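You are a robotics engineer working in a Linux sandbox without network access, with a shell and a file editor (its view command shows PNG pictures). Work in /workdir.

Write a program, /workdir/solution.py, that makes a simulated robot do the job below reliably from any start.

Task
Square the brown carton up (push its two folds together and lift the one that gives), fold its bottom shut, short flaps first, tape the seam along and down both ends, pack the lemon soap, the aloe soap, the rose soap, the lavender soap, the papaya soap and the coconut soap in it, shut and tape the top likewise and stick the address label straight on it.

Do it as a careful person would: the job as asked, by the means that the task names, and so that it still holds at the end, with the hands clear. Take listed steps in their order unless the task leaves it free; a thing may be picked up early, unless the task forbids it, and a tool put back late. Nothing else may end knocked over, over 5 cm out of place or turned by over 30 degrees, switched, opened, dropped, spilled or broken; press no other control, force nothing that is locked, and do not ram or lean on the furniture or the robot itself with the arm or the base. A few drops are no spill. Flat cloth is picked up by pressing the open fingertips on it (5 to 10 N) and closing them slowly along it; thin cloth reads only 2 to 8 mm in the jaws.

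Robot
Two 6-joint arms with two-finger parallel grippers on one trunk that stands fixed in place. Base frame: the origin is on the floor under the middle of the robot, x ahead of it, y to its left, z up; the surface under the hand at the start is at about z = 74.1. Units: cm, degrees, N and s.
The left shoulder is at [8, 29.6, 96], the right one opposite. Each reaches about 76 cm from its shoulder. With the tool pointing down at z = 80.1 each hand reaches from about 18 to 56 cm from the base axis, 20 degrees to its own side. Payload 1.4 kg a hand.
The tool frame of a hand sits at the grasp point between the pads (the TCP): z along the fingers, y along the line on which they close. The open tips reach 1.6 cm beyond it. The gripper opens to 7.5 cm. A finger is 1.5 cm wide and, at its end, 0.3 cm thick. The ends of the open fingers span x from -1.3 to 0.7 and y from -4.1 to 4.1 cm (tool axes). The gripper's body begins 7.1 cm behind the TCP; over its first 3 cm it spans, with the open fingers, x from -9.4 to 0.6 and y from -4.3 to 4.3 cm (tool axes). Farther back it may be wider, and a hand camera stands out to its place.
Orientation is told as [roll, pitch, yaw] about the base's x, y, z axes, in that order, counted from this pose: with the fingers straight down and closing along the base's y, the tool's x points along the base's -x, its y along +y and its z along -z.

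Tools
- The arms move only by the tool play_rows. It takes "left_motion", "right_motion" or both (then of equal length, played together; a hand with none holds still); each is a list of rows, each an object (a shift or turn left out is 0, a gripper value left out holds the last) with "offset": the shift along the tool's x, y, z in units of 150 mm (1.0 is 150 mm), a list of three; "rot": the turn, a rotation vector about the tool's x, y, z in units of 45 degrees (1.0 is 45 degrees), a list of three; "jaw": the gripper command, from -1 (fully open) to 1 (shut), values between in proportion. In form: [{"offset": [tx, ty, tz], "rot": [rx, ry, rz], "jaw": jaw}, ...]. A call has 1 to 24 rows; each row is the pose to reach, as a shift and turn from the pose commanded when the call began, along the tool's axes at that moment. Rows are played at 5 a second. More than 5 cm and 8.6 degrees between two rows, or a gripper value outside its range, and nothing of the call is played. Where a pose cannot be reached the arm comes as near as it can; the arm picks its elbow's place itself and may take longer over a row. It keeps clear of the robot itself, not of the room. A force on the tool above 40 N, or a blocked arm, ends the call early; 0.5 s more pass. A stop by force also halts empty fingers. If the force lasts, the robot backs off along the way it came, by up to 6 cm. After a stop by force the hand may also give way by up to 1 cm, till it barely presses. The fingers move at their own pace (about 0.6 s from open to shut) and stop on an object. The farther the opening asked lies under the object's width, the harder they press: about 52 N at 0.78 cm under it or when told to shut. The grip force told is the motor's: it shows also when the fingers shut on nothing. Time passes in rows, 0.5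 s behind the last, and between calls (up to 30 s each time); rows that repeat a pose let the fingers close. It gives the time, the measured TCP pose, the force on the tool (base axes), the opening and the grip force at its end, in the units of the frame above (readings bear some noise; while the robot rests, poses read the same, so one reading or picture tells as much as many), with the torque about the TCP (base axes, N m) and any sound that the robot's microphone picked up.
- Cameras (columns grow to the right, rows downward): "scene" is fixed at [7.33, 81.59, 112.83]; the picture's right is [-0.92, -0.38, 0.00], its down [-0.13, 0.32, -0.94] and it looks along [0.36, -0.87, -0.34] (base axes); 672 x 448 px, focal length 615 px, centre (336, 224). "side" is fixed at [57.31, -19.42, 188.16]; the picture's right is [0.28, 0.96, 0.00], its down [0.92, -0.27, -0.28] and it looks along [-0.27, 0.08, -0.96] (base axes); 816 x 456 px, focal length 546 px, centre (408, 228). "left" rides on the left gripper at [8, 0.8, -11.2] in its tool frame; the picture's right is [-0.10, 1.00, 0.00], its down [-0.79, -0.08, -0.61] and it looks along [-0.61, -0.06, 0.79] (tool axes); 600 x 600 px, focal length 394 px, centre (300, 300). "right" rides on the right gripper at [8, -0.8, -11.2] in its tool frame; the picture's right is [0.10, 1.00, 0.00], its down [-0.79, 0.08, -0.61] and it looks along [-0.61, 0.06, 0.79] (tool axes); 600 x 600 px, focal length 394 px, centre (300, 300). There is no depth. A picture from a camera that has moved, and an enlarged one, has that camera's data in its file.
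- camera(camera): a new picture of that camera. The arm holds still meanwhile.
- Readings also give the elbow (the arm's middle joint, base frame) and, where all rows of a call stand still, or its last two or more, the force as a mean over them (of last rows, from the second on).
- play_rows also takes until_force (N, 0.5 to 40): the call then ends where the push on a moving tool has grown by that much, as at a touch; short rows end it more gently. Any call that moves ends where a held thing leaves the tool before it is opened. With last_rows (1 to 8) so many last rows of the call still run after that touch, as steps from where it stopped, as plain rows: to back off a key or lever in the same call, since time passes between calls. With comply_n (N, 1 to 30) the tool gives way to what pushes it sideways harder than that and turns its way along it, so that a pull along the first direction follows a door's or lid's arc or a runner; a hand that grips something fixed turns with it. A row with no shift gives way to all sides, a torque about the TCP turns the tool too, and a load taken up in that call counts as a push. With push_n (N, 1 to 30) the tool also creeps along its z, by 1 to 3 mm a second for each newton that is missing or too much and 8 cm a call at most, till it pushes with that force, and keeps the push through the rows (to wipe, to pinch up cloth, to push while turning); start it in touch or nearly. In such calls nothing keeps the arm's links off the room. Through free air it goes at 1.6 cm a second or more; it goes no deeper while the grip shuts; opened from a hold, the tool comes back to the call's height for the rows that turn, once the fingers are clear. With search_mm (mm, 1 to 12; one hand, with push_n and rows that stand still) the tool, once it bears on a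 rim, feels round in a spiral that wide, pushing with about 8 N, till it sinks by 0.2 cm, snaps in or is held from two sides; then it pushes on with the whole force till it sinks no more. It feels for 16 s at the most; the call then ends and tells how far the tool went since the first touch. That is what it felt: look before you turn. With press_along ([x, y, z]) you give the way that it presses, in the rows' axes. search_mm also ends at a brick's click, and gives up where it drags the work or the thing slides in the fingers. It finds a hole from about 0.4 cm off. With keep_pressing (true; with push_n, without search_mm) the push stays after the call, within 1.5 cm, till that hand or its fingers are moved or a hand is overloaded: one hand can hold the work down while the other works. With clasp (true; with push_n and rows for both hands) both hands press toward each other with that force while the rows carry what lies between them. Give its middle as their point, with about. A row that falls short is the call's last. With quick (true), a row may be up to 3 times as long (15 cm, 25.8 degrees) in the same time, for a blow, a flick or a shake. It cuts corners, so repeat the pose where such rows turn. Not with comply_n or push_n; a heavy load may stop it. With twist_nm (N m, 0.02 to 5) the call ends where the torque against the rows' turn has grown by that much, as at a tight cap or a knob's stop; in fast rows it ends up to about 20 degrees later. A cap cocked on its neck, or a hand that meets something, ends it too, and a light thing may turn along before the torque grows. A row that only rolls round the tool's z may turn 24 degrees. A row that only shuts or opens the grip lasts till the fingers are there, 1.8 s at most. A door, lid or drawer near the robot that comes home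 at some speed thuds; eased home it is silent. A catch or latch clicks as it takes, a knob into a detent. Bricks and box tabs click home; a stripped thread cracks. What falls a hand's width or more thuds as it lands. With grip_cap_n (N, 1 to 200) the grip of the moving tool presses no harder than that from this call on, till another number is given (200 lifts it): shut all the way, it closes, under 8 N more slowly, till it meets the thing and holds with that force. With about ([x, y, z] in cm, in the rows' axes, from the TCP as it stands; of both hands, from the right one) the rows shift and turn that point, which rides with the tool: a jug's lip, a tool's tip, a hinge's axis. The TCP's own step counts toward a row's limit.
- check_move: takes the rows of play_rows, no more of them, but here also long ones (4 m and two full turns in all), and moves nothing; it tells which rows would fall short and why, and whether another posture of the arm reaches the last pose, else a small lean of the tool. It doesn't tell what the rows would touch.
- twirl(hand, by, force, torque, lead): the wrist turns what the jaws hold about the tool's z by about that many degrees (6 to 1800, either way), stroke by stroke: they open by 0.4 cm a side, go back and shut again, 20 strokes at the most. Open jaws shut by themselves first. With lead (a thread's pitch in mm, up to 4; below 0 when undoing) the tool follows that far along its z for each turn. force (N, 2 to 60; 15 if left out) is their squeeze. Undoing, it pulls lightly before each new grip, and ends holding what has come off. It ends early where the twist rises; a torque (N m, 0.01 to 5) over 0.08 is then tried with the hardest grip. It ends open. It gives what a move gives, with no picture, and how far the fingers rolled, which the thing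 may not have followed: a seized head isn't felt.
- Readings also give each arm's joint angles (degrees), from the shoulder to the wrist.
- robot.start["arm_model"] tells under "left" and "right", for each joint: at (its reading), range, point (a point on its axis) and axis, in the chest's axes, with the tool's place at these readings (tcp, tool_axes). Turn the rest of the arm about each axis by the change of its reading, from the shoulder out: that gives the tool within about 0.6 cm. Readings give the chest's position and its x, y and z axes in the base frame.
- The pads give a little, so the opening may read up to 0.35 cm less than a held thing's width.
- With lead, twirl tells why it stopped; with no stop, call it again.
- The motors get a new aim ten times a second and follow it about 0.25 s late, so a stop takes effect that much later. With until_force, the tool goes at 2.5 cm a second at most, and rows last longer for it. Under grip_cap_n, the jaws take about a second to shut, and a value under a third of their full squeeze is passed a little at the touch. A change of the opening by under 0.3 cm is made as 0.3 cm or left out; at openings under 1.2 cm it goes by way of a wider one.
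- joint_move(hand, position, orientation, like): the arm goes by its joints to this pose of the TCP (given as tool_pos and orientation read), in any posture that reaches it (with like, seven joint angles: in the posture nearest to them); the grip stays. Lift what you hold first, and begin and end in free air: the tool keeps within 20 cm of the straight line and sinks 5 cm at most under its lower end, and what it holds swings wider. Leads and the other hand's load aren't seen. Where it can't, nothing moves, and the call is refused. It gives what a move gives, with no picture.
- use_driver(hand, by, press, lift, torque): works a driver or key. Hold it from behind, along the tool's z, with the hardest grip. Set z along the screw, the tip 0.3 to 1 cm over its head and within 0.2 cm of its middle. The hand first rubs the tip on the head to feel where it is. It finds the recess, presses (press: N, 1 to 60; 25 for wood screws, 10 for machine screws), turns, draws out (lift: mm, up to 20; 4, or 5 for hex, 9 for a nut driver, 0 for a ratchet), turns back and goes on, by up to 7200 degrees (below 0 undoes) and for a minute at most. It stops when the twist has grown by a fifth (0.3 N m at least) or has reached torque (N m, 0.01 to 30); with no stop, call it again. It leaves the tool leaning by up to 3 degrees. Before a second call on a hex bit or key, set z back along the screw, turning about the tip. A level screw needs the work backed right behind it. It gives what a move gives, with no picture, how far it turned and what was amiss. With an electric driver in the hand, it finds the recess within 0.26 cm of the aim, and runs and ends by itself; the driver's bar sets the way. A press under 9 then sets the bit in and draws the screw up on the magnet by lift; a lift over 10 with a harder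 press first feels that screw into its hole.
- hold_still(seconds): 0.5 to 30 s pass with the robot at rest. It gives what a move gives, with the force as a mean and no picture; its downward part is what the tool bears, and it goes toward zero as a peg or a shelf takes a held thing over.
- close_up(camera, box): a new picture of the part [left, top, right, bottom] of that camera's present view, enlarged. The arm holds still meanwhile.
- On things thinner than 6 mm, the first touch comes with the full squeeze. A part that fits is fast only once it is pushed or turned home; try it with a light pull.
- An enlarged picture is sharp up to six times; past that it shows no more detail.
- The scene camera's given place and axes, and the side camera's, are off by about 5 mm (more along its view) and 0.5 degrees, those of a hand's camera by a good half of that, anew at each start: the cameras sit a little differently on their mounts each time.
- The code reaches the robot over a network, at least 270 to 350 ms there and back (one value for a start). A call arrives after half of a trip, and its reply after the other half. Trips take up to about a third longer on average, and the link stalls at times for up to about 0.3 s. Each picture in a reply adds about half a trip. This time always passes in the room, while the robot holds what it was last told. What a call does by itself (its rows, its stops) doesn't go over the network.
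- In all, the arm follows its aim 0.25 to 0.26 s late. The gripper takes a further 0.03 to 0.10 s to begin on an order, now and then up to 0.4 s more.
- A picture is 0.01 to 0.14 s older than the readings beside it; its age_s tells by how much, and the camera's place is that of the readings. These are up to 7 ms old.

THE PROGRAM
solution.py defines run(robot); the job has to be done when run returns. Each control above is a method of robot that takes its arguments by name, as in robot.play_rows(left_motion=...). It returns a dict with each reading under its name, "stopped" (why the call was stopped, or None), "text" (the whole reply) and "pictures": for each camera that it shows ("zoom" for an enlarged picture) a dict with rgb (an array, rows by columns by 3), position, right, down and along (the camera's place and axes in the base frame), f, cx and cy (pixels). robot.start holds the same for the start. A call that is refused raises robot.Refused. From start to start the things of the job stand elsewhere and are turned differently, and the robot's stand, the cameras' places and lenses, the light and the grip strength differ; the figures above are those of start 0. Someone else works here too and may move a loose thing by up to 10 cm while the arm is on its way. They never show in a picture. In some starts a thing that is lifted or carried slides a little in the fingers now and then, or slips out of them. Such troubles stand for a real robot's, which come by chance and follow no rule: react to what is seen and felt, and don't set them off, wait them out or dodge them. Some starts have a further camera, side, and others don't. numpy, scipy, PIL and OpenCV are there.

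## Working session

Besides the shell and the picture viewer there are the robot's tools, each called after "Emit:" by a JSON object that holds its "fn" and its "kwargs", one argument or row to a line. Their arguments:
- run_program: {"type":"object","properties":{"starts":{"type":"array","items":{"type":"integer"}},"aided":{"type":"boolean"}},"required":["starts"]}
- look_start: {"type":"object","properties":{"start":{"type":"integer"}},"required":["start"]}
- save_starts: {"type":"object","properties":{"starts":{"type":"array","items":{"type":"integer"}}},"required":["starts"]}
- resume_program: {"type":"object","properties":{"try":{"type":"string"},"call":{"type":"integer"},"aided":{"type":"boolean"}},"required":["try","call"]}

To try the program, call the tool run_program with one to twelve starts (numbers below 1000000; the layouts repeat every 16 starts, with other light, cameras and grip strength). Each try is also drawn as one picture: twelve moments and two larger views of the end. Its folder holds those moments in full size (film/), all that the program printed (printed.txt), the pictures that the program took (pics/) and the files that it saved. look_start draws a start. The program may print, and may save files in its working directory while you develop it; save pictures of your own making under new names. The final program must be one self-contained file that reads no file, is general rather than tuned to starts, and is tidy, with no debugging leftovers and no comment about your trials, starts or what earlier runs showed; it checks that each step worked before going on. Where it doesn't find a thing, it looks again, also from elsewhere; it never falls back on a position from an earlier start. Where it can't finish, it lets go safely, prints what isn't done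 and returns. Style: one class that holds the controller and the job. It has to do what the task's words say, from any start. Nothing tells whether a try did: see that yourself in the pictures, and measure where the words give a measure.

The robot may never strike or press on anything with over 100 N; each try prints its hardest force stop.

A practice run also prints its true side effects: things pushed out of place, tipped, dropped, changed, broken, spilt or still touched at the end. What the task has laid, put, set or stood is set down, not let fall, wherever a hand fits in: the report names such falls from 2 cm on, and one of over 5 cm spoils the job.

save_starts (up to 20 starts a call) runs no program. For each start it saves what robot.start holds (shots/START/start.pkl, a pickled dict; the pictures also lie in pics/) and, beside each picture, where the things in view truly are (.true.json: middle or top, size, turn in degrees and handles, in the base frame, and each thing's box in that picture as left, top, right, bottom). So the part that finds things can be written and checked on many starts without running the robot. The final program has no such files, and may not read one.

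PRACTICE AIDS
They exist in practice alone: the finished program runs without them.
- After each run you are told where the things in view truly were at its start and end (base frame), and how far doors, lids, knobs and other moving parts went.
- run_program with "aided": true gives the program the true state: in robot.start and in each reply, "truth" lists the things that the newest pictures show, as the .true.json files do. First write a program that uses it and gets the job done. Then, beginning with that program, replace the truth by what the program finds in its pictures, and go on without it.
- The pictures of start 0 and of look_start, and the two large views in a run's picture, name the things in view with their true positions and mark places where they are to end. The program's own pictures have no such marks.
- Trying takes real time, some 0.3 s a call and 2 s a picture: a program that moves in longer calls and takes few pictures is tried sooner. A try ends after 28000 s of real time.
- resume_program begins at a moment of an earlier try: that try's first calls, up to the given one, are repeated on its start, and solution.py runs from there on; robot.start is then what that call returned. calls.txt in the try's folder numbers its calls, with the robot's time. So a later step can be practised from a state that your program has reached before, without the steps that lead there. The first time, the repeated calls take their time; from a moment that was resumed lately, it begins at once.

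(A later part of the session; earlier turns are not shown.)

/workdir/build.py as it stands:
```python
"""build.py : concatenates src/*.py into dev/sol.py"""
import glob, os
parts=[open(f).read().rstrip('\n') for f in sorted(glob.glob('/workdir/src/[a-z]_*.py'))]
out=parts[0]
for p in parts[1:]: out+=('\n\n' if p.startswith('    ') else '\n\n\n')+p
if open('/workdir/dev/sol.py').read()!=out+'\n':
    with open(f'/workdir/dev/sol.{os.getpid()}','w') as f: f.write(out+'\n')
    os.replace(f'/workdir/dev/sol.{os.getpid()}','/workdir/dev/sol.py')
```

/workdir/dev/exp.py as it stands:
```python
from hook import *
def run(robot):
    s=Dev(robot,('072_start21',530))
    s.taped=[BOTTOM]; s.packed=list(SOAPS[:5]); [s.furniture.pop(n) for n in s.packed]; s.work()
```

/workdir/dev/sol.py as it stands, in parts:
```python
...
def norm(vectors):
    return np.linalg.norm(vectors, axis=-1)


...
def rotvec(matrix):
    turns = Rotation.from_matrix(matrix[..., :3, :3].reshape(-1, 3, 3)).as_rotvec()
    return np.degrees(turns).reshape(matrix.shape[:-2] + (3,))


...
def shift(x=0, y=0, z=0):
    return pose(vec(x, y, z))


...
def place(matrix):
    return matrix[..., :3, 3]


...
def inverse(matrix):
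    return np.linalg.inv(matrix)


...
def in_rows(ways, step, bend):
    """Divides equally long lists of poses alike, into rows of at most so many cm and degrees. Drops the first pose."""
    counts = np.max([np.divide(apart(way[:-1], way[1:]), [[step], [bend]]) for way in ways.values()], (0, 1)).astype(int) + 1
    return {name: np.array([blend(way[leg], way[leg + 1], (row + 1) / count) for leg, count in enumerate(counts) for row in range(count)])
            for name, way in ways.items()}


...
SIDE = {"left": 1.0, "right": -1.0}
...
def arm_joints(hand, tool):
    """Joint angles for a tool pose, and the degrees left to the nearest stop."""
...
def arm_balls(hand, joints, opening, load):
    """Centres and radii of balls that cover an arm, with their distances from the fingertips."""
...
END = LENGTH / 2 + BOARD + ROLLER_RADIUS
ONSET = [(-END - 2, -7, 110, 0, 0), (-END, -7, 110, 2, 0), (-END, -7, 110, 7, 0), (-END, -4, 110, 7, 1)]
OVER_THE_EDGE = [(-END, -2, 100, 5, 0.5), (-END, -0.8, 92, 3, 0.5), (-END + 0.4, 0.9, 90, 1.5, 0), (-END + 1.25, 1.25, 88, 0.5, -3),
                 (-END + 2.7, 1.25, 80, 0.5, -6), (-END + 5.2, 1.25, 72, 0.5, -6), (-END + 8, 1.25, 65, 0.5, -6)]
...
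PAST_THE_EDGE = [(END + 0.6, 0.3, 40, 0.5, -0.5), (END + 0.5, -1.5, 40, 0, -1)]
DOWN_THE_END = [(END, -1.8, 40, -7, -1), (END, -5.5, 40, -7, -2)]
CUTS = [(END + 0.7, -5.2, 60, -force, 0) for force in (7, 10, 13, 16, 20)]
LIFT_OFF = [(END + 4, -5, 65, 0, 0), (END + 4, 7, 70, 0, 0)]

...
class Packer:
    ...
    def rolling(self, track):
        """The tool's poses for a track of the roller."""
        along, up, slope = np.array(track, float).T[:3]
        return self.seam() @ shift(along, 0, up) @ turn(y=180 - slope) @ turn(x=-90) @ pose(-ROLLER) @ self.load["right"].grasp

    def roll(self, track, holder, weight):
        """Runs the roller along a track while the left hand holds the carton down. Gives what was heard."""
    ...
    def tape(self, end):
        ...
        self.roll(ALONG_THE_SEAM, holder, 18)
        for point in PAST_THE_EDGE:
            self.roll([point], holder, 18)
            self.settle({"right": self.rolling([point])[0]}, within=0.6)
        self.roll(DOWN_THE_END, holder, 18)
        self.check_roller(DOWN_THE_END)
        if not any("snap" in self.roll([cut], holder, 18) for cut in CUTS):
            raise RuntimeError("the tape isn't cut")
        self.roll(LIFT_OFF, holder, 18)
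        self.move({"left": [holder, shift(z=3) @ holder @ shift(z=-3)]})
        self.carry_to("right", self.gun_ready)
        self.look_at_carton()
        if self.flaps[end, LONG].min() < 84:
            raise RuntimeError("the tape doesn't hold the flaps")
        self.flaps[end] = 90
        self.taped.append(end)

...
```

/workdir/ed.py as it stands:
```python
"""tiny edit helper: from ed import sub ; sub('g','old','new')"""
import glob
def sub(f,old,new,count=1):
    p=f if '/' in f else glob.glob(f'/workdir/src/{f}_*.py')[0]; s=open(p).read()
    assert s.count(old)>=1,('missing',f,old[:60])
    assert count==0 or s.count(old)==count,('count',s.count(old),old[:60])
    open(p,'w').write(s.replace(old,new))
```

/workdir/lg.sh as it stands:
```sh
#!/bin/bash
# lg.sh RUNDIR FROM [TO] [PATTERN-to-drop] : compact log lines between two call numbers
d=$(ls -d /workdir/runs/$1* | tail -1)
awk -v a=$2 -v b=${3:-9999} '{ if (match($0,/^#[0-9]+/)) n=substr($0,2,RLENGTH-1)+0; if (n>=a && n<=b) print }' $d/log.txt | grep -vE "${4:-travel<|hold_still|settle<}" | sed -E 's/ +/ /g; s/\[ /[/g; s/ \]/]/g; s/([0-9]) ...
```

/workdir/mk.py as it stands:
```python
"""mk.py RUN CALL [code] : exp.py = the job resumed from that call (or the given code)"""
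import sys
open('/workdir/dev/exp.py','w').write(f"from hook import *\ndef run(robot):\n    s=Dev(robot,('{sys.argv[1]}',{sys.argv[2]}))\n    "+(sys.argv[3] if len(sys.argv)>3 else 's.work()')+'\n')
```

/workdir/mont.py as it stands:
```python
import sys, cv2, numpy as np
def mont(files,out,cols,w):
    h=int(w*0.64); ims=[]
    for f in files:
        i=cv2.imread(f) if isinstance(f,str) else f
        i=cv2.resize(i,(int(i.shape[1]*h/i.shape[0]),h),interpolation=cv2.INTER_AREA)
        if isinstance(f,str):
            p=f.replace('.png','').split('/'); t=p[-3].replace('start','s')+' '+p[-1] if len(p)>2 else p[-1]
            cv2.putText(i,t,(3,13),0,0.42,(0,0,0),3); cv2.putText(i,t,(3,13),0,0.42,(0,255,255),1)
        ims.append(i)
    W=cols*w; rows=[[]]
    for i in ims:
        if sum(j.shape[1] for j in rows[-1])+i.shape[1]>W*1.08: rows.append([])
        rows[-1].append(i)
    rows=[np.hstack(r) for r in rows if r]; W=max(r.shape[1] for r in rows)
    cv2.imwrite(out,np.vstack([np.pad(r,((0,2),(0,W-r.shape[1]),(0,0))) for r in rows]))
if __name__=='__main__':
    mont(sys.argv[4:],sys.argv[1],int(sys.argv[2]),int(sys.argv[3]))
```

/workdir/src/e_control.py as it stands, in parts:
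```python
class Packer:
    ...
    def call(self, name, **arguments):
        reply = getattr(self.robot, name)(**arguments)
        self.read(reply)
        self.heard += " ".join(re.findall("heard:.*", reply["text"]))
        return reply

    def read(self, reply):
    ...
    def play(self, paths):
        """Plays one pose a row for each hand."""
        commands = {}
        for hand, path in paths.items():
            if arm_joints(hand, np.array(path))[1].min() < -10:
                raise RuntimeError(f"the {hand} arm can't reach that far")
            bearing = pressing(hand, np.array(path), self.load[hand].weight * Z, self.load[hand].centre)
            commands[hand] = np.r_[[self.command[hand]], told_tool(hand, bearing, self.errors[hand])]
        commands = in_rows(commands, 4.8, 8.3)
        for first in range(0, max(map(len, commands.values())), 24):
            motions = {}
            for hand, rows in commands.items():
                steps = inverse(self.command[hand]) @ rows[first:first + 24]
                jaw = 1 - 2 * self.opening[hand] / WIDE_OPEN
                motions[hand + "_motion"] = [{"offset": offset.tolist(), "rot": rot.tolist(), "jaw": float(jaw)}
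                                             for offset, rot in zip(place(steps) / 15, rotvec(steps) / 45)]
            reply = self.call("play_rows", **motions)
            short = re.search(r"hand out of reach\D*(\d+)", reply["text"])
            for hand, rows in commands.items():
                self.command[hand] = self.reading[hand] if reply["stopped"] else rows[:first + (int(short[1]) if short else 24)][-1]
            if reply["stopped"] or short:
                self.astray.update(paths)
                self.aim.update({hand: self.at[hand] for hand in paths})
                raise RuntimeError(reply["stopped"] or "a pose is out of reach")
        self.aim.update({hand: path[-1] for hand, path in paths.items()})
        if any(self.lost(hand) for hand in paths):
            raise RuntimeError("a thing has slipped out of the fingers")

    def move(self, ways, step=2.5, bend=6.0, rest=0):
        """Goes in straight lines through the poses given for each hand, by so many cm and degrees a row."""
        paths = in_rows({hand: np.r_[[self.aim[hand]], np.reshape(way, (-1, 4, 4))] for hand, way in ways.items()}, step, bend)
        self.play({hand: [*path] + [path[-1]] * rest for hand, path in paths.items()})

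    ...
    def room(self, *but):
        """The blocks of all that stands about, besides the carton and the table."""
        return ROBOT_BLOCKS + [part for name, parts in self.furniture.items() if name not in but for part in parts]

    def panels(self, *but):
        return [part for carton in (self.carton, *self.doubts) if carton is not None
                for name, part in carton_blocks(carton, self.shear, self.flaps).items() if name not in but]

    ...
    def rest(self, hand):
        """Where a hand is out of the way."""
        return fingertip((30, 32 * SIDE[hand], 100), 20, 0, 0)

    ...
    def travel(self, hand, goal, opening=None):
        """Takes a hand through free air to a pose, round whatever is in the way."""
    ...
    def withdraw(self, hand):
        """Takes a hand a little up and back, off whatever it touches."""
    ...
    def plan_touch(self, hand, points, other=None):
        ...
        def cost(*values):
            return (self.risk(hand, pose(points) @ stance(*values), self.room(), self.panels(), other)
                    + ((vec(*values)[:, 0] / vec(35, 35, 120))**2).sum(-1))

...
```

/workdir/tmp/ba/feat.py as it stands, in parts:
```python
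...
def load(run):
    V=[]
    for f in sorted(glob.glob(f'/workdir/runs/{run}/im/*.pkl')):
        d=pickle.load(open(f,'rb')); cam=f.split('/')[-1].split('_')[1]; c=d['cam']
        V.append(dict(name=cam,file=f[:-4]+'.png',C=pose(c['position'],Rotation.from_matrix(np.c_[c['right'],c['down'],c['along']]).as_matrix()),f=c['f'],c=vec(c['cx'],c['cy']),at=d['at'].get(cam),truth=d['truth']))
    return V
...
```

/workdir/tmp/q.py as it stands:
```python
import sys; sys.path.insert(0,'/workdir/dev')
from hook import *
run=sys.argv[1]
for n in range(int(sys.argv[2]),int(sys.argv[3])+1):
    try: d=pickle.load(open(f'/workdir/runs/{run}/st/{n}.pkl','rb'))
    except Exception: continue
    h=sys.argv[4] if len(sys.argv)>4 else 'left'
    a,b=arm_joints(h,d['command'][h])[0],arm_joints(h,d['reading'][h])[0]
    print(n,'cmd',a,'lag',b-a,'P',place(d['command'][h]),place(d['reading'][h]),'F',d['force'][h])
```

```bash
cd /workdir && ./lg.sh 073 530 790 'travel<|hold_still|settle<|steer<|grip<|leave_flap|pick_up|^carry|^pinch' | cut -c1-175 | head -90
```

```text
#530 STEP pack coconut
#533 SEEK coconut [48.3 9.6 78.5 91.3 4.5] q1.00 err[0.1 -0.1 -0.1] -0.7
#533 TROUBLE the coconut has moved
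#533 STEP recover
#534 t1123 withdraw<recover |R [28 -31.9 106.7] e[0.1 0.1 -0.2] F[1 0 0] w0.0 
#535 t1125 withdraw<recover |L [48 7.9 90.3] e[0.1 -0.3 -0.5] F[4 -1 0] w6.6 
#541 FIT q0.81 C[37.7 -1.7 80.1] u134 sh89 bot[90 90 90 90] top[-2 -1 2 -2] err[0.1 -0.1 0.2] 0.1 sh0 f[-2 0 2 -1]
#541 STEP pack coconut
#544 SEEK coconut [48.2 9.6 78.5 91.1 4.5] q1.00 err[0.1 -0.1 -0.1] -0.9
#551 t1157 take_soap<pack |L [47.8 8.5 85.4] e[-0.3 0.1 -0.9] F[0 0 -2] w4.8 
#555 FIT q0.75 C[37.5 -2 80.1] u134 sh89 bot[90 90 90 90] top[-2 -1 2 -2] err[-0.1 -0.3 0.2] 0.2 sh0
 !! margin left 1.7 [45.3 64.7 38.8 79.8 90.2 -0.9]
#569 t1187 pack<attempt |L [37 -1.1 99.1] e[-0.1 -0.1 -0.5] F[0 -1 -1] w5.5 
#570 shot left packed: C[37.8 -1.7 80.1] u134 z[0 0.1 57.3] sh89 top[1 -1 1 -1] 
#576 FIT q0.79 C[37.7 -1.5 80.1] u134 sh89 bot[90 90 90 90] top[0 1 1 0] err[0.1 0.1 0.2] 0.1 sh0 f[-1 2 1 1]
#576 STEP drag
#582 FIT q0.82 C[37.7 -1.8 80.1] u134 sh89 bot[90 90 90 90] top[0 1 1 0] err[0 -0.2 0.2] 0.3 sh0
#587 t1226 drag<attempt |L [28.5 -5.5 91.5] e[0.4 0.9 0.3] F[-1 4 0] w0.3 
#596 FIT q0.78 C[40.4 -7.4 80.1] u128 sh89 bot[90 90 90 90] top[0 -1 0 -3] err[0.1 0 0.2] 0.4 sh0 f[-1 0 1 -1]
#596 STEP tuck_top
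fold right 3 [-3.4 4.8 23 -52.6 -23.5 13.2 2.1] 3.3
fold left 1 [3.4 3.2 -8.2 38.9 -3.6 7.6 1.6] 0.5
#602 FIT q0.79 C[40.2 -7.6 80.1] u128 sh89 bot[90 90 90 90] top[0 -1 0 -3] err[-0.1 -0.1 0.2] 0.2 sh0
#618 shot scene bent: C[40.4 -7.5 80.1] u127 z[0.1 0 57.3] sh89 bot[? 90 ? 90] top[? 162 -1 103] 
#620 t1295 tuck_top<attempt |R [41.8 -15.2 85] e[-0.4 1.8 5] F[-2 0 15] w0.0 
#621 t1297 unfold<tuck_top |L [33.8 -4.5 92.1] e[0 0.1 -0.8] F[-2 2 0] w0.0 
#622 shot side short: C[40.4 -7.6 80.1] u127 z[-0.2 0.3 57.3] sh89 bot[? ? 90 90] top[? 96 -1 103] 
#626 FIT q0.78 C[40.4 -7.3 80.1] u127 sh89 bot[90 90 90 90] top[0 95 0 114] err[0.1 0.1 0.2] 0.4 sh0
#631 t1316 twist_flap<tuck_top |L [37.1 1.2 88.2] e[-0.3 -0.1 0.1] F[-1 0 2] w0.3 
#632 shot scene twisted: C[40.5 -7.6 80] u127 z[-0.4 0.2 57.3] sh89 bot[? ? ? 90] top[60 96 -1 103] 
#634 t1323 twist_flap<tuck_top |L [38.6 2.4 90.2] e[-0.3 -0.1 0] F[-2 0 1] w0.2 
#637 t1329 unfold<tuck_top |R [42 -16.7 94] e[-0.2 0.3 -0.7] F[-1 -1 0] w0.0 
#644 FIT q0.82 C[40.5 -7.5 80.1] u127 sh89 bot[90 90 90 90] top[32 98 0 85] err[0.1 0 0.2] 0.3 sh0 f[0 2 1 1]
#644 STEP start_flap left 2
#649 FIT q0.84 C[40.3 -7.5 80.1] u127 sh89 bot[90 90 90 90] top[32 98 0 85] err[0 -0.1 0.2] 0.5 sh0
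#655 t1371 twist_flap<start_flap |L [33.3 -2.8 89.6] e[0.5 0 0.8] F[-4 3 7] w0.3 
#657 shot scene twisted: C[41.3 -7.3 80.5] u129 z[0.4 3.7 57.2] sh90 bot[? 90 90 ?] top[30 96 48 87] 
#659 t1379 twist_flap<start_flap |L [31.8 -3.9 90.5] e[0.6 0.1 0.1] F[3 0 0] w0.3 
#667 FIT q0.86 C[41.1 -7.3 80.1] u127 sh89 bot[90 90 90 90] top[30 99 28 87] err[0 -0.2 0.3] 0.8 sh-1 f[-1 3 2 2]
#667 STEP crease (2, 0) 90 8
fold right 2 [-1.1 16.4 1.1 102.1 1.2 0.7 -0.6] 0.2
fold left 0 [1.1 4.9 -31.8 -9.8 -1.8 -1.9 0] 0.5
#674 FIT q0.85 C[41 -7.3 80.1] u127 sh89 bot[90 90 90 90] top[30 99 28 87] err[0 -0.2 0.3] 0.5 sh-1
#686 shot scene bent: C[41.2 -7.2 80] u128 z[0.1 -0.5 57.3] sh90 bot[90 ? ? ?] top[84 96 78 89] 
#688 t1440 unfold<crease |R [36.4 -9.1 95.2] e[0 -0.2 -0.7] F[0 -1 0] w0.0 |L [42.5 -1.5 94.1] e[-0.2 -0.1 -1.1] F[0 -1 -1] w0.0 
#695 FIT q0.86 C[41.1 -7.1 80.1] u127 sh89 bot[90 90 90 90] top[47 98 47 89] err[0 0 0.3] 0.5 sh-1 f[-1 2 2 2]
#695 STEP tape 1
#697 SEEK gun [32.8 -58.8 78.4 31.3] q1.00 err[-0.4 -0.4 -0.1] 0.3
#704 t1474 tape<attempt |R [34.8 -57.5 91.9] e[0.1 0.2 -0.8] F[0 0 -5] w2.2 
#708 FIT q0.88 C[40.9 -7.2 80.1] u128 sh89 bot[90 90 90 90] top[47 98 47 89] err[-0.1 -0.1 0.3] 0.2 sh-1
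#710 t1488 tape<attempt |L [36.6 -1.9 86.5] e[4.9 -5.2 7.2] F[-4 3 19] w7.4 
#713 FIT q0.82 C[41.1 -7 80.1] u127 sh89 bot[90 90 90 90] top[90 90 90 90] err[0.1 0.1 0.3] 0.9 sh-1
#715 t1499 tape<attempt |R [56.5 -26.8 98] e[0.1 -0.2 0.7] F[0 -1 -3] w2.2 
#717 GUN [-14.6 -7 110 0 0] roller [-14.5 -0.2 -6.6] believed [-14.8 -0.1 -6.9] slope 110 axis [0.8 -1.2] carton moved [0 -0.2 -0.3] 0
#718 t1506 roll<tape |R [54.8 -24.9 99.1] e[3.2 -3.8 0.9] F[3 -5 -5] w2.2 |L [36.7 -2 86.6] e[3.8 -4.2 6.8] F[-8 6 21] w7.4 ; rip, rip, snap, rip
#719 GUN [-12.6 -4 110 7 1] roller [-12.6 0.7 -5] believed [-11.5 0.8 -4.6] slope 109 axis [-0.4 0.1] carton moved [0 -0.2 -0.3] 0
#721 t1517 roll<tape |R [40.6 -6 106.7] e[1.6 0.3 5.4] F[1 1 3] w2.2 |L [36.6 -1.8 86.4] e[5.5 -6.1 7.7] F[-5 3 22] w7.4 ; rip, rip, rip; rip
#722 GUN [-4.6 1.2 65 0.5 -6] roller [-5.2 0.3 0.9] believed [-4.8 0.7 0.7] slope 64 axis [0.5 0] carton moved [0 -0.2 -0.3] 0
#723 t1520 tape<attempt |L [36.3 -1.1 92.3] e[-0.2 0 -0.8] F[0 -1 -1] w7.5 
touch left [-2.9 -40.8 3.2] 1.8
#728 t1530 tape<attempt |L [40.8 3.2 86.4] e[2.3 -3.8 6.5] F[0 1 18] w0.0 
#730 t1540 roll<tape |R [25.4 13.7 102] e[0.1 -0.4 0.2] F[0 -1 -4] w2.2 |L [40.8 3.1 86.5] e[2 -3.7 6.4] F[0 1 18] w0.0 ; rip, rip, rip; rip
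#731 GUN [11.4 1.2 40 1 -3] roller [12.7 -0.3 -0.7] believed [12.6 0 -0.2] slope 42 axis [-2.3 0.8] carton moved [-0.1 -0.2 -0.3] 0
#732 t1541 roll<tape |R [24.6 14.8 101.8] e[0 -0.3 0] F[0 -1 -4] w2.2 |L [40.8 3.1 86.5] e[2.1 -3.8 6.5] F[0 0 19] w0.0 
#733 GUN [13.2 0.3 40 0.5 -0.5] roller [13.5 -0.3 -0.5] believed [13.7 0.1 -0.1] slope 40 axis [-1.7 0.7] carton moved [-0.1 -0.2 -0.3] 0
#734 t1543 roll<tape |R [24.8 15 100.2] e[0 0.2 0.6] F[0 0 -4] w2.2 |L [40.8 3.2 86.5] e[2.2 -3.9 6.5] F[1 1 19] w0.0 
#735 GUN [13.1 -1.5 40 0 -1] roller [13.6 -0.5 -1.9] believed [13.6 -0.1 -1.5] slope 40 axis [-1 -0.1] carton moved [-0.1 -0.2 -0.3] 0
#736 t1548 roll<tape |R [25.2 13.9 95.8] e[-2.1 3.7 2.2] F[-4 4 -3] w2.2 |L [40.7 3.3 86.4] e[4.1 -5.2 6.7] F[3 -1 19] w0.0 ; rip, rip, snap, rip
#737 GUN [12.6 -5.5 40 -7 -2] roller [12.5 0.5 -6.1] believed [11.7 0.9 -5.4] slope 40 axis [-0.1 0.8] carton moved [-0.1 -0.2 -0.3] 0
#738 t1551 roll<<genexpr> |R [28.6 9.7 99.5] e[-2.2 4.3 1.6] F[-4 6 -4] w2.2 |L [40.7 3.3 86.4] e[4.1 -5.2 6.7] F[2 -2 18] w0.0 ; rip, snap
#739 GUN [13.3 -5.2 60 -7 0] roller [13 0.3 -6] believed [11.7 0.6 -5.3] slope 58 axis [0.1 0.7] carton moved [-0.1 -0.2 -0.3] 0
#740 t1557 roll<tape |R [28.3 10.3 108.9] e[0 0 0] F[0 0 -4] w2.2 |L [40.8 3.2 86.5] e[0 0 0] F[0 0 19] w0.0 right hand out of reach, approached as far as the arm can: row 24 
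#740 TROUBLE a pose is out of reach
#740 STEP recover
#741 t1559 withdraw<recover |R [24.4 7.6 112.2] e[0.3 0.4 -0.1] F[1 1 -4] w2.2 
#742 joint_move 
#745 t1570 set_down<carry_to |R [34.8 -57.9 81.3] e[0.1 -0.2 0.7] F[0 0 -4] w2.2 
#747 t1573 set_down<carry_to |R [35 -57.7 78.3] e[0.4 -0.3 1] F[-1 0 -1] w2.2 
#748 t1574 set_down<carry_to |R [34.9 -57.7 78.3] e[0.2 -0.1 0.1] F[1 0 -1] w2.2 
#750 t1578 set_down<carry_to |R [34.6 -57.3 84.9] e[-0.1 0.3 -0.8] F[-1 0 0] w5.5 
#751 SEEK gun [33.1 -58.7 78.4 31.6] q1.00 err[-0.3 -0.3 -0.1] -0.4
#752 t1581 withdraw<recover |L [40.7 6.4 92.5] e[-0.2 -0.1 -0.9] F[0 0 -1] w0.0 
#754 joint_move 
#759 FIT q0.80 C[41.1 -7.2 80.1] u127 sh89 bot[90 90 90 90] top[95 112 90 112] err[0 0 0.3] 0.8 sh-1 f[5 17 0 22] BAD
#759 STEP tape 1
#761 SEEK gun [33 -58.8 78.5 30.9] q1.00 err[-0.5 -0.4 -0.1] -1.1
#768 t1609 tape<attempt |R [35 -57.5 91.9] e[0.1 0.2 -0.8] F[-1 1 -5] w2.2 
#772 FIT q0.79 C[41.1 -7 80.1] u127 sh89 bot[90 90 90 90] top[95 112 90 112] err[0 0.1 0.4] 0.6 sh-1
#774 t1623 tape<attempt |L [35.9 -0.8 86.2] e[4.1 -4.2 6.9] F[-6 6 23] w7.5 
#777 FIT q0.75 C[41 -7 80.1] u128 sh89 bot[90 90 90 90] top[90 90 90 90] err[0 0.1 0.3] 0.5 sh-1
```

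```bash
cd /workdir && python3 tmp/q.py 073_start21 738 742 right; grep -A2 "^#740 " runs/073_start21/log.txt | cut -c150-500 | head -3; python3 mont.py tmp/m.png 3 520 runs/073_start21/im/{719,722,731,737,739}_scene_tape.png $(ls runs/073_start21/pics/*left* | sed -n 18p); ls runs/073_start21/pics | wc -l
```

```text
738 cmd [ 73.4   8.8 133.  -39.8 139.6 -35.3] lag [ 2.6  1.6 -0.7 -4.  -7.1  9.5] P [31.4  5.3 99.6] [28.9  9.6 99.3] F [-4.2  5.7 -4.3]
739 cmd [ 73.4   8.8 133.  -39.8 139.6 -35.3] lag [ 2.6  1.6 -0.7 -4.  -7.1  9.5] P [31.4  5.3 99.6] [28.9  9.6 99.3] F [-4.2  5.7 -4.3]
740 cmd [ 74.7  -3.1 117.3 -22.4 129.8 -15.7] lag [0.4 2.3 2.2 2.3 0.1 1.2] P [ 29.  10. 113.] [ 28.6  10.1 108.8] F [ 0.5  0.5 -4.4]
741 cmd [ 81.4 -11.8 118.9 -12.8 136.8 -14.8] lag [-0.3  1.8  1.4  1.  -1.   1. ] P [ 24.6   7.  114.7] [ 24.7   7.4 112.1] F [ 1.   1.4 -4.1]
742 cmd [ 81.  -10.  120.4 -11.8 135.8 -13.8] lag [ 0.1  0.4  0.6  1.9 -0.1  1.1] P [ 24.7   7.4 112.1] [ 24.5   7.3 110.8] F [ 0.6  0.3 -3. ]
d as far as the arm can: row 24 (row 24: the arm would meet the other arm; short by 0.4 cm and 0.0 degrees) 


426
```

View /workdir/tmp/m.png

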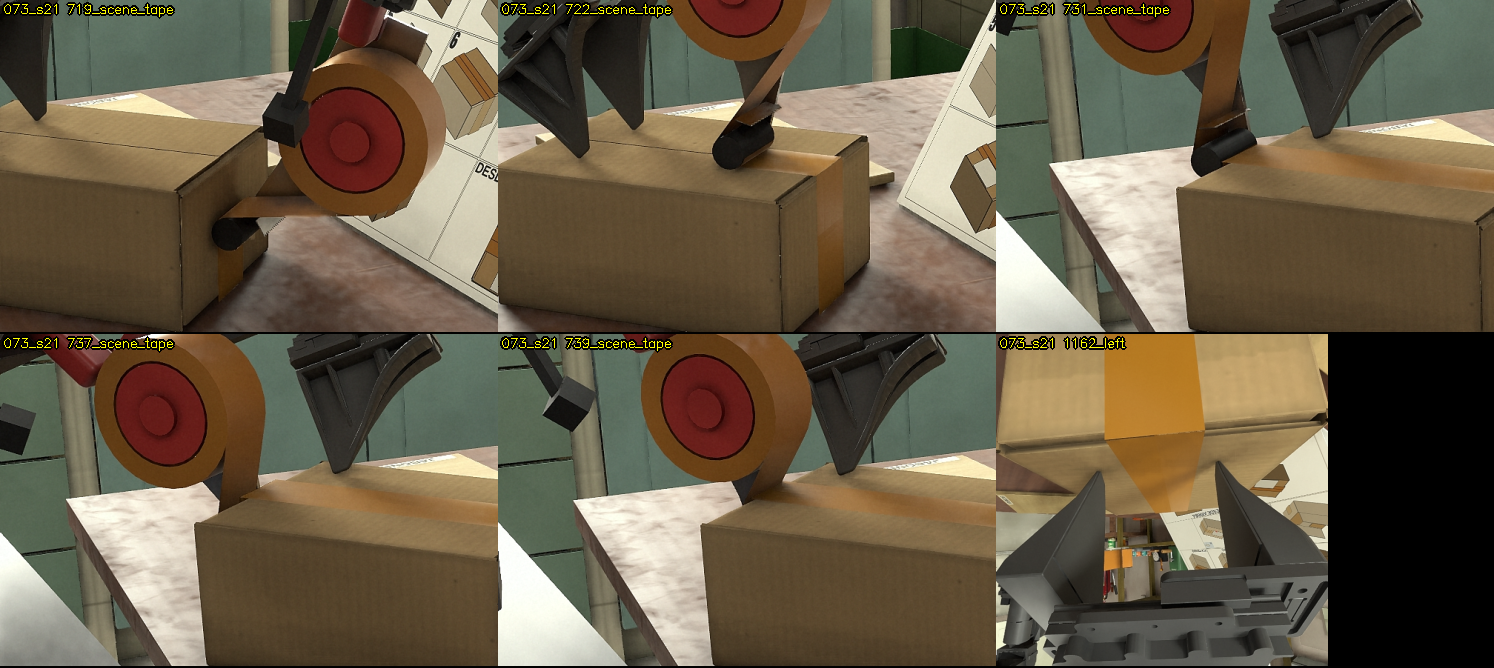

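```bash
cd /workdir && for r in 061 066 067 068 073; do echo == $r; grep -h "rip\|snap" runs/$r*/log.txt | sed -E 's/\|.*w[0-9]\.[0-9] //; s/ t[0-9]+ / /; s/roll<tape//' | head -14 | tr '\n' ' '; echo; done; grep -h "heard" runs/04[134]*/printed.txt runs/04[134]*/log.txt | cut -c1-260 | head -5
```

```text
== 061
#193 grip<take_flap  #198 grip<leave_flap  #207 grip<take_flap  #213 grip<leave_flap  #257 grip<take_gun  #262 grip<lay_gun  #274 grip<take_gun  #290  heard: rip #293  heard: rip, rip, rip #314 grip<lay_gun  #396 grip<take_flap  #399 grip<leave_flap  #420 grip<pack  #436 grip<pack  
== 066
#281 grip<take_gun   #296   ; rip #299   ; rip, rip; rip #305   ; rip, rip, rip; rip, rip #311   ; rip #313   ; rip 
== 067
#317 roll<run  ; snap 
== 068
#281 grip<take_gun   #300   ; rip #303   ; rip, rip; rip #310   ; rip, rip, rip; rip, rip #316   ; rip, rip #318 roll<<genexpr>  ; snap #330 grip<lay_gun   #415 grip<take_flap   #418 grip<leave_flap   #431 grip<pack   #443 grip<pack   #451 grip<pack   #463 grip<pack   #471 grip<pack   
== 073
#549 grip<pick_up   #568 grip<pack   #586 grip<take_flap   #589 grip<leave_flap   #630 grip<take_flap   #635 grip<leave_flap   #654 grip<take_flap   #660 grip<leave_flap   #702 grip<pick_up   #718   ; rip, rip, snap, rip #721   ; rip, rip, rip; rip #730   ; rip, rip, rip; rip #736   ; rip, rip, snap, rip #738 roll<<genexpr>  ; rip, snap 
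#141 t340 go<run |R [53.2 -29.6 101.6] e[4.5 -4.1 -2.5] F[7 -7 -6] w2.2 |L [29.8 -3.4 93. ] e[2.9 -5. 7.7] F[-4 7 22] w7.4 heard: rip, rip
143 [-12.6  -4.  110.    6.    1. ] roller [-12.6  -0.1  -3.4] slope 110 axis [ 0.9 -1.1] F [-5.2 -0.5 -4.1] heard: rip, rip
145 [-12.6  -2.  100.    5.    1. ] roller [-12.6  -0.3  -0.5] slope 101 axis [-3. -3.] F [-6.1 -1.5 -4.7] heard: rip
147 [-12.6  -0.5  92.    4.    1. ] roller [-6.7  0.2  1.4] slope 101 axis [-3.6 -1.6] F [-1.2 -0.8 -3.1] heard: rip
153 [-9.9  1.2 80.   1.  -6. ] roller [-8.3  1.   1.3] slope 83 axis [-2.4  0.1] F [-0.8  0.2  3.1] heard: rip
```

```bash
cd /workdir && grep -h "roll<" runs/073*/log.txt | sed -E 's/\|.*w[0-9]\.[0-9] //; s/ t[0-9]+ / /; s/roll<tape//; s/right hand.*/X\n/; s/rip/r/g; s/ //g' | tr '\n' ' ' | sed 's/X/\n/g'; ls runs/073_start21/pics | grep -E "^(69|70|71|75)[0-9]_.*png" | tr '\n' ' '
```

```text
#718;r,r,snap,r #721;r,r,r;r #730;r,r,r;r #732 #734 #736;r,r,snap,r #738roll<<genexpr>;r,snap #740
  #782;r,r,snap,r #785;r,r,r;r #791;r,r,r;r,r #793 #795 #797;r,r,snap,r #799roll<<genexpr>;r,snap #802
  #844;r,r,snap,r #847;r,r,r;r,r,r #854;r,r,r;r #856 #858 #860;r,r,snap,r #862roll<<genexpr>;r,snap #865
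  #907;r,r,snap,r #910;r,r,r;r,r,r #919;r,r,r;r #921 #923 #925;r,r,snap,r #927roll<<genexpr>;r,snap #929
  #971;r,r,snap,r #974;r,r,r;r,r,r #983;r,r,r;r #985 #987 #989;r,r,snap,r #991roll<<genexpr>;r,snap #993
  #1035;r,r,snap,r #1038;r,r,r;r,r,r #1044;r,r,r;r #1046 #1048 #1050;r,r,snap,r #1052roll<<genexpr>;snap #1055
  #1097;r,r,snap,r #1100;r,r,r;r,r,r #1107;r,r,r;r #1109 #1111 #1113;r,r,snap,r #1115roll<<genexpr>;r,snap #1117
  #1159;r,r,snap,r #1162;r,r,r;r,r,r #1169;r,r,r;r #1171 #1173 #1175;r,r,snap,r #1177roll<<genexpr>;r,snap #1180
  694_zoom.png 703_right.png 704_left.png 705_zoom.png 706_zoom.png 709_left.png 710_zoom.png 711_zoom.png 719_zoom.png 755_right.png 756_left.png 757_zoom.png 758_zoom.png 
```

```bash
cd /workdir
cat > tmp/gap.py <<'EOF'
import sys; sys.path.insert(0,'/workdir/dev')
from hook import *
run=sys.argv[1]
for n in range(int(sys.argv[2]),int(sys.argv[3])+1):
    try: d=pickle.load(open(f'/workdir/runs/{run}/st/{n}.pkl','rb'))
    except Exception: continue
    o=[]
    for k in('command','reading'):
        B=[arm_balls(h,arm_joints(h,d[k][h])[0],d['opening'][h],np.zeros((0,4))) for h in SIDE]
        G=norm(B[0][0][:,None]-B[1][0][None])-B[0][1][:,None]-B[1][1]
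        i,j=np.unravel_index(G.argmin(),G.shape); o+=[round(G.min(),1),i,j]
    print(n,o,arm_joints('left',d['command']['left'])[0])
EOF
python3 tmp/gap.py 073_start21 717 740 | awk 'NR==1||$2!=p{print} {p=$2}'
```

```text
717 [29.4, 23, 38, 25.0, 23, 38] [ 43.6  25.6 119.6  13.7  84.7  -5.8]
718 [22.4, 23, 38, 22.4, 23, 38] [ 43.3  25.9 119.1  10.5  83.9  -6.2]
720 [18.9, 48, 25, 15.6, 48, 25] [ 43.1  26.2 120.1  15.2  84.3  -6.3]
721 [7.4, 48, 2, 3.6, 48, 5] [ 43.1  26.2 120.1  15.2  84.3  -6.3]
723 [2.8, 28, 6, 3.7, 48, 11] [ 42.5  10.5 113.7  12.8  82.7  -6.4]
724 [8.8, 28, 0, 9.2, 28, 0] [24.3 36.  83.  46.1 51.6 -4.9]
725 [9.0, 28, 0, 9.5, 28, 0] [24.1 35.6 83.9 46.1 51.1 -4.1]
726 [8.9, 28, 0, 9.6, 28, 0] [24.  35.3 83.6 46.  50.9 -4.1]
727 [8.8, 28, 0, 9.5, 28, 0] [24.  34.9 83.3 45.7 51.  -4.2]
728 [13.6, 42, 1, 11.3, 28, 0] [24.4 43.5 89.9 43.2 62.5 -7.2]
729 [6.4, 44, 13, 8.2, 44, 13] [24.4 43.4 89.7 42.2 62.3 -7.2]
730 [3.0, 40, 11, 4.6, 40, 11] [24.4 43.4 89.7 42.5 62.4 -7.2]
732 [2.3, 40, 11, 3.9, 39, 11] [24.4 43.5 89.8 42.9 62.4 -7.2]
734 [3.2, 40, 11, 3.7, 39, 11] [24.4 43.5 89.9 43.2 62.5 -7.2]
736 [6.2, 38, 1, 5.6, 38, 12] [24.1 43.8 90.7 48.  63.5 -7.4]
738 [8.8, 43, 13, 6.4, 38, 0] [24.1 43.8 90.7 48.  63.5 -7.4]
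740 [3.3, 46, 1, 5.2, 45, 13] [24.4 43.5 89.9 43.2 62.5 -7.2]
```

```bash
cd /workdir && grep -h "out of reach," runs/*/log.txt | sed -E 's/.*((left|right) hand out of)/\1/' | sort -u | cut -c1-220 | head -8; python3 - <<'EOF'
from ed import sub
s=open('src/e_control.py').read()
a=s.index('        commands = in_rows(commands, 4.8, 8.3)'); b=s.index('        self.aim.update({hand: path[-1]')
s=s[:a]+'''        commands, lacking = in_rows(commands, 4.8, 8.3), 0.0
        while any(map(len, commands.values())):
            motions = {}
            for hand, rows in commands.items():
                steps = inverse(self.command[hand]) @ rows[:24]
                jaw = 1 - 2 * self.opening[hand] / WIDE_OPEN
                motions[hand + "_motion"] = [{"offset": offset.tolist(), "rot": rot.tolist(), "jaw": float(jaw)}
                                             for offset, rot in zip(place(steps) / 15, rotvec(steps) / 45)]
            reply, played = self.call("play_rows", **motions), 24
            for row, distance, angle in re.findall(r"row (\\d+):[^)]*?short by ([\\d.]+) cm and ([\\d.]+)", reply["text"]):
                played, lacking = int(row), lacking + float(distance) + float(angle) / 4
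                self.astray.update(paths)
            for hand, rows in commands.items():
                self.command[hand], commands[hand] = self.reading[hand] if reply["stopped"] else rows[:played][-1], rows[played:]
            if reply["stopped"] or lacking > 2:
                self.astray.update(paths)
                raise RuntimeError(reply["stopped"] or "a pose is out of reach")
'''+s[b:]
s=s.replace('"""Plays one pose a row for each hand."""','"""Plays one pose a row for each hand. Goes on where a row falls just a little short."""')
s=s.replace('self.room(), self.panels(), other)\n','self.room(), self.panels(), other, 3)\n')
open('src/e_control.py','w').write(s)
sub('c','ONSET = [(-END - 2, -7, 110, 0, 0), (-END, -7, 110, 2, 0), (-END, -7, 110, 7, 0), (-END, -4, 110, 7, 1)]','ONSET = [(-END - 2, -5, 110, 0, 0), (-END, -5, 110, 2, 0), (-END, -5, 110, 7, 0), (-END, -2.5, 110, 7, 1)]')
sub('c','OVER_THE_EDGE = [(-END, -2, 100','OVER_THE_EDGE = [(-END, -1.8, 100')
sub('c','(END, -5.5, 40, -7, -2)]','(END, -4.3, 40, -7, -2)]')
sub('c','(END + 0.7, -5.2, 60,','(END + 0.7, -4.1, 60,')
sub('c','LIFT_OFF = [(END + 4, -5, 65, 0, 0), (END + 4, 7, 70, 0, 0)]','LIFT_OFF = [(END + 3, -4, 62, 0, 0), (END + 3, 7, 70, 0, 0)]')
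sub('i','''        self.roll(LIFT_OFF, holder, 18)
        self.move({"left": [holder, shift(z=3) @ holder @ shift(z=-3)]})
''','''        self.roll(LIFT_OFF[:1], holder, 18)
        self.move({"left": holder})
        self.withdraw("left")
        self.travel("left", self.rest("left"))
        self.move({"right": self.rolling(LIFT_OFF)}, step=1.5)
''')
EOF
python3 mk.py 073_start21 695
```

```text
left hand out of reach, approached as far as the arm can: row 1 (row 1: the arm can't take that pose from this posture; short by 0.0 cm and 3.0 degree 
left hand out of reach, approached as far as the arm can: row 1 (row 1: the arm would meet the robot's body; short by 0.9 cm and 2.0 degrees)
left hand out of reach, approached as far as the arm can: row 10 (row 10: joint 4 at its end (1 is at the shoulder); short by 1.5 cm and 0.0 degrees)
left hand out of reach, approached as far as the arm can: row 16 (row 16: joint 4 at its end (1 is at the shoulder); short by 2.3 cm and 7.0 degrees)
left hand out of reach, approached as far as the arm can: row 19 (row 19: the arm would meet the robot's body; short by 0.4 cm and 1.0 degrees) the le
left hand out of reach, approached as far as the arm can: row 4 (row 4: joint 5 at its end (1 is at the shoulder); short by 1.3 cm and 1.0 degrees) the left wrist leant on something, up to 18 N stopped in row 4 (left han
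left hand out of reach, approached as far as the arm can: row 7 (row 7: the arm would meet the other arm; short by 0.8 cm and 0.0 degrees)
right hand out of reach, approached as far as the arm can: row 1 (row 1: the arm would meet the other arm; short by 0.4 cm and 5.0 degrees) 
```

Emit:
{"fn": "resume_program", "kwargs": {
  "try": "073_start21",
  "call": 695,
  "aided": true
}}

```text
start 21: the program ran to its end; ended at 1729 s after 136 calls; force stops 0; side effects: none; picture: runs/074_start21/film.png
truly, at the start (base frame, cm): brown carton middle [44.4, -14.1, 75.0], turned -109.0 degrees; lemon soap middle [59.7, 28.3, 77.4], turned -178.0 degrees; brown carton inside top [40.2, -12.6, 83.2], turned -109.0 degrees; aloe soap middle [50.2, 28.0, 77.4], turned -178.0 degrees; rose soap middle [60.0, 18.2, 77.4], turned -178.0 degrees; lavender soap middle [50.5, 17.9, 77.4], turned -178.0 degrees; papaya soap middle [60.3, 8.2, 77.4], turned -178.0 degrees; coconut soap middle [50.8, 7.9, 77.4], turned -178.0 degrees; address label middle [45.0, -67.9, 83.4], turned -80.0 degrees; brown carton front bottom flap middle [35.8, -11.0, 75.0], turned to 0.0 degrees (shut 90.0, open 0.0); brown carton left bottom flap middle [37.2, -8.3, 75.7], turned to 0.0 degrees (shut 90.0, open 0.0); brown carton back bottom flap middle [30.5, -26.1, 75.9], turned to 0.0 degrees (shut 90.0, open 0.0); brown carton left wall middle [45.4, -11.2, 75.7], turned to 2.0 degrees (shut 90.0, open 0.0); brown carton right bottom flap middle [29.8, -29.1, 75.3], turned to -0.0 degrees (shut 90.0, open 0.0); brown carton back wall middle [39.1, -29.2, 75.9], turned to 178.0 degrees (shut 90.0, open 0.0); brown carton right wall middle [38.1, -32.0, 75.3], turned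 to 2.0 degrees (shut 90.0, open 0.0)
truly, at the end (base frame, cm): brown carton middle [46.9, 4.7, 81.5], turned -46.0 degrees; aloe soap middle [43.2, -7.5, 77.4], turned 45.0 degrees; rose soap middle [43.9, 3.8, 78.0], turned 54.0 degrees; lavender soap middle [37.9, -2.1, 77.2], turned 44.0 degrees; papaya soap middle [44.1, -2.2, 80.0], turned 46.0 degrees; coconut soap middle [39.8, -5.7, 80.1], turned 39.0 degrees; address label middle [38.0, -3.9, 85.6], turned 44.0 degrees; brown carton left top flap middle [35.9, 3.9, 85.0], turned to 95.0 degrees (shut 90.0, open 0.0); brown carton left wall middle [33.3, 7.1, 80.7], turned to 89.8 degrees (shut 90.0, open 0.0); brown carton back top flap middle [37.8, -4.2, 85.4], turned to 90.3 degrees (shut 90.0, open 0.0); brown carton back wall middle [35.2, -6.7, 80.0], turned to 90.2 degrees (shut 90.0, open 0.0); brown carton right top flap middle [45.7, -6.4, 85.4], turned to 90.0 degrees (shut 90.0, open 0.0); brown carton front top flap middle [43.7, 1.6, 86.1], turned to 90.2 degrees (shut 90.0, open 0.0); brown carton left bottom flap middle [36.4, 4.4, 76.1], turned to 89.7 degrees (shut 90.0, open 0.0); brown carton right wall middle [48.8, -9.1, 80.7], turned to 89.8 degrees (shut 90.0, open 0.0); brown carton back bottom flap middle [38.4, -3.5, 75.3], turned to 89.9 degrees (shut 90.0, open 0.0)
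truly, parts that move: brown carton front bottom flap turns from 90 (shut) to 0 (open) degrees: 0 at the start, 0 to 90.3 on the way, 90 at the end; brown carton left bottom flap turns from 90 (shut) to 0 (open) degrees: 0 at the start, 0 to 90 on the way, 89.7 at the end; brown carton back bottom flap turns from 90 (shut) to 0 (open) degrees: 0 at the start, 0 to 90.3 on the way, 89.9 at the end; brown carton left wall turns from 90 (shut) to 0 (open) degrees: 2 at the start, 2 to 89.9 on the way, 89.8 at the end; brown carton right bottom flap turns from 90 (shut) to 0 (open) degrees: -0 at the start, -0 to 90 on the way, 89.7 at the end; brown carton back wall turns from 90 (shut) to 0 (open) degrees: 178 at the start, 90.1 to 178 on the way, 90.2 at the end; brown carton right wall turns from 90 (shut) to 0 (open) degrees: 2 at the start, 2 to 89.8 on the way, 89.8 at the end; brown carton front top flap turns from 90 (shut) to 0 (open) degrees: 0.7 at the start, 0.7 to 90.3 on the way, 90.2 at the end
```

```bash
cd /workdir && ./lg.sh 074 715 999 'travel<[lc]|hold_still|settle<|grip<|pick_up|set_down|^pinch' | sed 's/bot\[90 90 90 90\]//' | cut -c1-150 | tail -52; python3 mont.py tmp/m.png 3 520 runs/074_start21/im/*label.png runs/074_start21/film/11*
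```

```text
#725 t1525 tape<attempt |L [40.8 3.3 86] e[2.3 -3.8 7.4] F[0 -1 16] w0.0 
#727 t1534 roll<tape |R [25.5 13.7 101.7] e[0.1 -0.4 -0.1] F[0 -1 -4] w2.2 |L [40.8 3.2 86] e[2.1 -3.7 7.3] F[0 1 18] w0.0 ; rip, rip, rip; rip
#728 GUN [11.4 1.2 40 1 -3] roller [12.5 -0.3 -0.6] believed [12.6 0.1 -0.5] slope 42 axis [-2.4 0.1] carton moved [0 -0.1 -0.3] 1
#729 t1535 roll<tape |R [24.7 14.8 101.6] e[0.1 -0.4 -0.2] F[0 -2 -3] w2.2 |L [40.8 3.3 86.1] e[2.3 -3.7 7.4] F[0 0 18] w0.0 
#730 GUN [13.2 0.3 40 0.5 -0.5] roller [13.5 -0.3 -0.3] believed [13.5 0.1 -0.2] slope 40 axis [-1.8 0.1] carton moved [0 -0.1 -0.3] 1
#731 t1538 roll<tape |R [24.8 14.9 100.2] e[0 0.1 0.5] F[0 -1 -4] w2.2 |L [40.8 3.3 86] e[2.3 -3.8 7.4] F[0 1 18] w0.0 
#732 GUN [13.1 -1.5 40 0 -1] roller [13.6 -0.4 -1.9] believed [13.5 -0.1 -1.6] slope 41 axis [-0.8 -0.8] carton moved [0 -0.1 -0.3] 1
#733 t1542 roll<tape |R [25.2 13.9 96.8] e[-2.1 3.5 2.1] F[-4 4 -3] w2.2 |L [40.6 3.4 86] e[3.9 -4.6 7.7] F[2 -3 17] w0.0 ; rip, rip
#734 GUN [12.6 -4.3 40 -7 -2] roller [12.5 0.6 -4.8] believed [11.6 0.9 -4.2] slope 39 axis [0.2 0.2] carton moved [0 -0.1 -0.3] 1
#735 t1545 roll<<genexpr> |R [28.7 9.5 100] e[-2 4.1 1] F[-2 7 -6] w2.2 |L [40.6 3.4 86] e[3.9 -4.6 7.7] F[3 -3 18] w0.0 ; snap, rip, snap, rip, snap
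#736 GUN [13.3 -4.1 60 -7 0] roller [12.9 0.7 -5.4] believed [11.5 1 -4.8] slope 58 axis [-0.2 1.1] carton moved [0 -0.1 -0.3] 1
#737 t1548 roll<tape |R [27.7 10.9 101.5] e[0.1 -0.3 -0.2] F[0 -2 -5] w2.2 |L [40.7 3.2 86] e[2.3 -3.9 7.4] F[0 -1 16] w0.0 
#738 GUN [15.6 -4 62 0 0] roller [15.2 -0.1 -4.5] believed [15 0.3 -4] slope 61 axis [0.5 -0.9] carton moved [0 -0.1 -0.3] 1
#739 t1551 tape<attempt |L [40.7 3.1 86.4] e[0 0 0.1] F[-1 0 1] w0.0 
#740 t1552 withdraw<tape |L [40.8 7.1 89.6] e[-0.2 -0.1 -2.7] F[0 -3 -7] w0.0 
#741 t1555 travel<tape |L [29.7 31.8 101.6] e[0.5 -0.2 0.2] F[1 -1 0] w0.0 
#742 t1558 tape<attempt |R [29.3 9.1 112.8] e[-0.1 0.2 -0.7] F[0 -1 -6] w2.2 
#751 SEEK gun [32.8 -58.5 78.4 31.2] q1.00 err[-0.4 -0.3 -0.1] 0.2
#757 FIT q0.72 C[40.7 -1.1 80.1] u133 sh89  top[107 101 106 120] err[-0.1 -0.3 -0.4] 5.0 sh-1 f[16 6 15 30] BAD
#763 FIT q0.67 C[40.7 -1.1 80.1] u133 sh89  top[95 106 88 104] err[-0.1 -0.2 -0.4] 4.7 sh-1 f[4 11 -2 14]
#763 STEP shift_gun
#765 SEEK gun [33.6 -58.3 78.4 30.5] q0.95 err[0.5 0 -0.2] -0.5
#778 SEEK gun [32 -57.8 78.4 9.8] q0.98 err[0.6 -0.2 -0.1] -1.2
#784 FIT q0.66 C[40.7 -1.1 80.1] u133 sh89  top[91 106 87 123] err[-0.1 -0.2 -0.4] 4.7 sh-1 f[1 11 -3 33] BAD
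#784 STEP stick_label
#786 t1638 travel<take_label |R [41.8 -63.2 93.8] e[-0.1 0.4 0.2] F[1 1 1] w3.5 
#787 SEEK label [44.7 -68.1 83.2 10] q1.00 err[-0.2 -0.3 0.2] 0.0
label [22 29.5] 2.6
#789 t1646 travel<take_label |R [35.5 -69 84.2] e[0.2 -0.3 0.5] F[0 -1 0] w3.5 
#790 t1647 steer<take_label |R [35.5 -69 84.2] e[0.2 -0.3 0.5] F[0 0 0] w3.5 
#792 t1650 steer<take_label |R [38.8 -67.6 83.5] e[-0.3 0.2 0.2] F[0 0 0] w3.5 
#796 t1660 take_label<stick_label |R [32.3 -69 95.1] e[-0.1 0.2 -0.8] F[0 0 0] w0.0 
#797 shot scene label: C[40.9 -0.9 80.7] u133 z[0.3 -5.5 57] sh90 bot[90 90 ? ?] top[90 95 90 ?] 
#798 shot right label: C[40.9 -0.9 80.7] u133 z[0.3 -5.5 57] sh90 bot[90 90 ? ?] top[90 95 90 ?] 
touch left [7.3 -12.3 79.2] 1.2
#803 FIT q0.65 C[40.8 -1.2 80.1] u132 sh89  top[91 106 87 123] err[0 -0.3 -0.4] 4.7 sh-1
#805 shot right label: C[40.9 -1 80.7] u133 z[0.4 -4.6 57.1] sh90 bot[? 90 90 ?] top[90 95 90 90] 
#806 t1677 steer<lay_label |R [39.4 -6.5 94.6] e[0 0.1 0.4] F[1 -1 0] w0.0 
#808 t1680 steer<lay_label |R [39.7 -6.8 91.6] e[0 0.2 0.7] F[0 0 1] w0.0 
#810 t1682 steer<lay_label |R [40.1 -7.8 89] e[-0.4 0.1 0.3] F[-2 1 1] w0.0 
#812 t1684 steer<lay_label |R [40.7 -8.1 87.6] e[-0.4 0.2 0.8] F[-2 0 2] w0.0 
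#815 t1690 dab<lay_label |L [34.5 0.3 87.3] e[0.6 -0.7 2.2] F[0 2 10] w0.0 
#816 t1694 dab<lay_label |L [37.2 -2.7 87.3] e[0.6 -0.7 2.5] F[-1 2 9] w0.0 
#818 t1699 lay_label<stick_label |R [43.4 -11 87.9] e[-0.1 0.2 0.3] F[-3 0 1] w1.3 
#819 t1700 lay_label<stick_label |R [45.4 -13.1 92.5] e[-0.2 0.3 0.3] F[-1 0 0] w1.3 
#820 t1704 dab<lay_label |L [38.5 -6.9 87.1] e[0.6 -0.8 2.6] F[0 1 9] w0.0 
#821 t1708 dab<lay_label |L [41.3 -4.5 87.4] e[0.4 -0.9 2.9] F[0 2 10] w0.0 
#822 t1712 dab<lay_label |L [35.9 1.3 87.4] e[0.5 -0.9 2.3] F[0 1 10] w0.0 
#823 t1716 dab<lay_label |L [33 -0.9 87.2] e[0.5 -0.6 2.1] F[0 2 8] w0.0 
#824 t1718 lay_label<stick_label |L [32.9 -0.7 90.6] e[-0.1 0.2 -0.6] F[1 0 0] w0.0 
#825 shot scene label: C[41 -1 80.7] u134 z[0.3 -4.7 57.1] sh90 bot[? 90 90 ?] top[90 95 90 90] 
#831 FIT q0.70 C[40.9 -1.3 80.1] u132 sh89  top[87 88 87 175] err[0 -0.4 -0.4] 4.9 sh-1 f[-3 -7 -4 85] BAD
```

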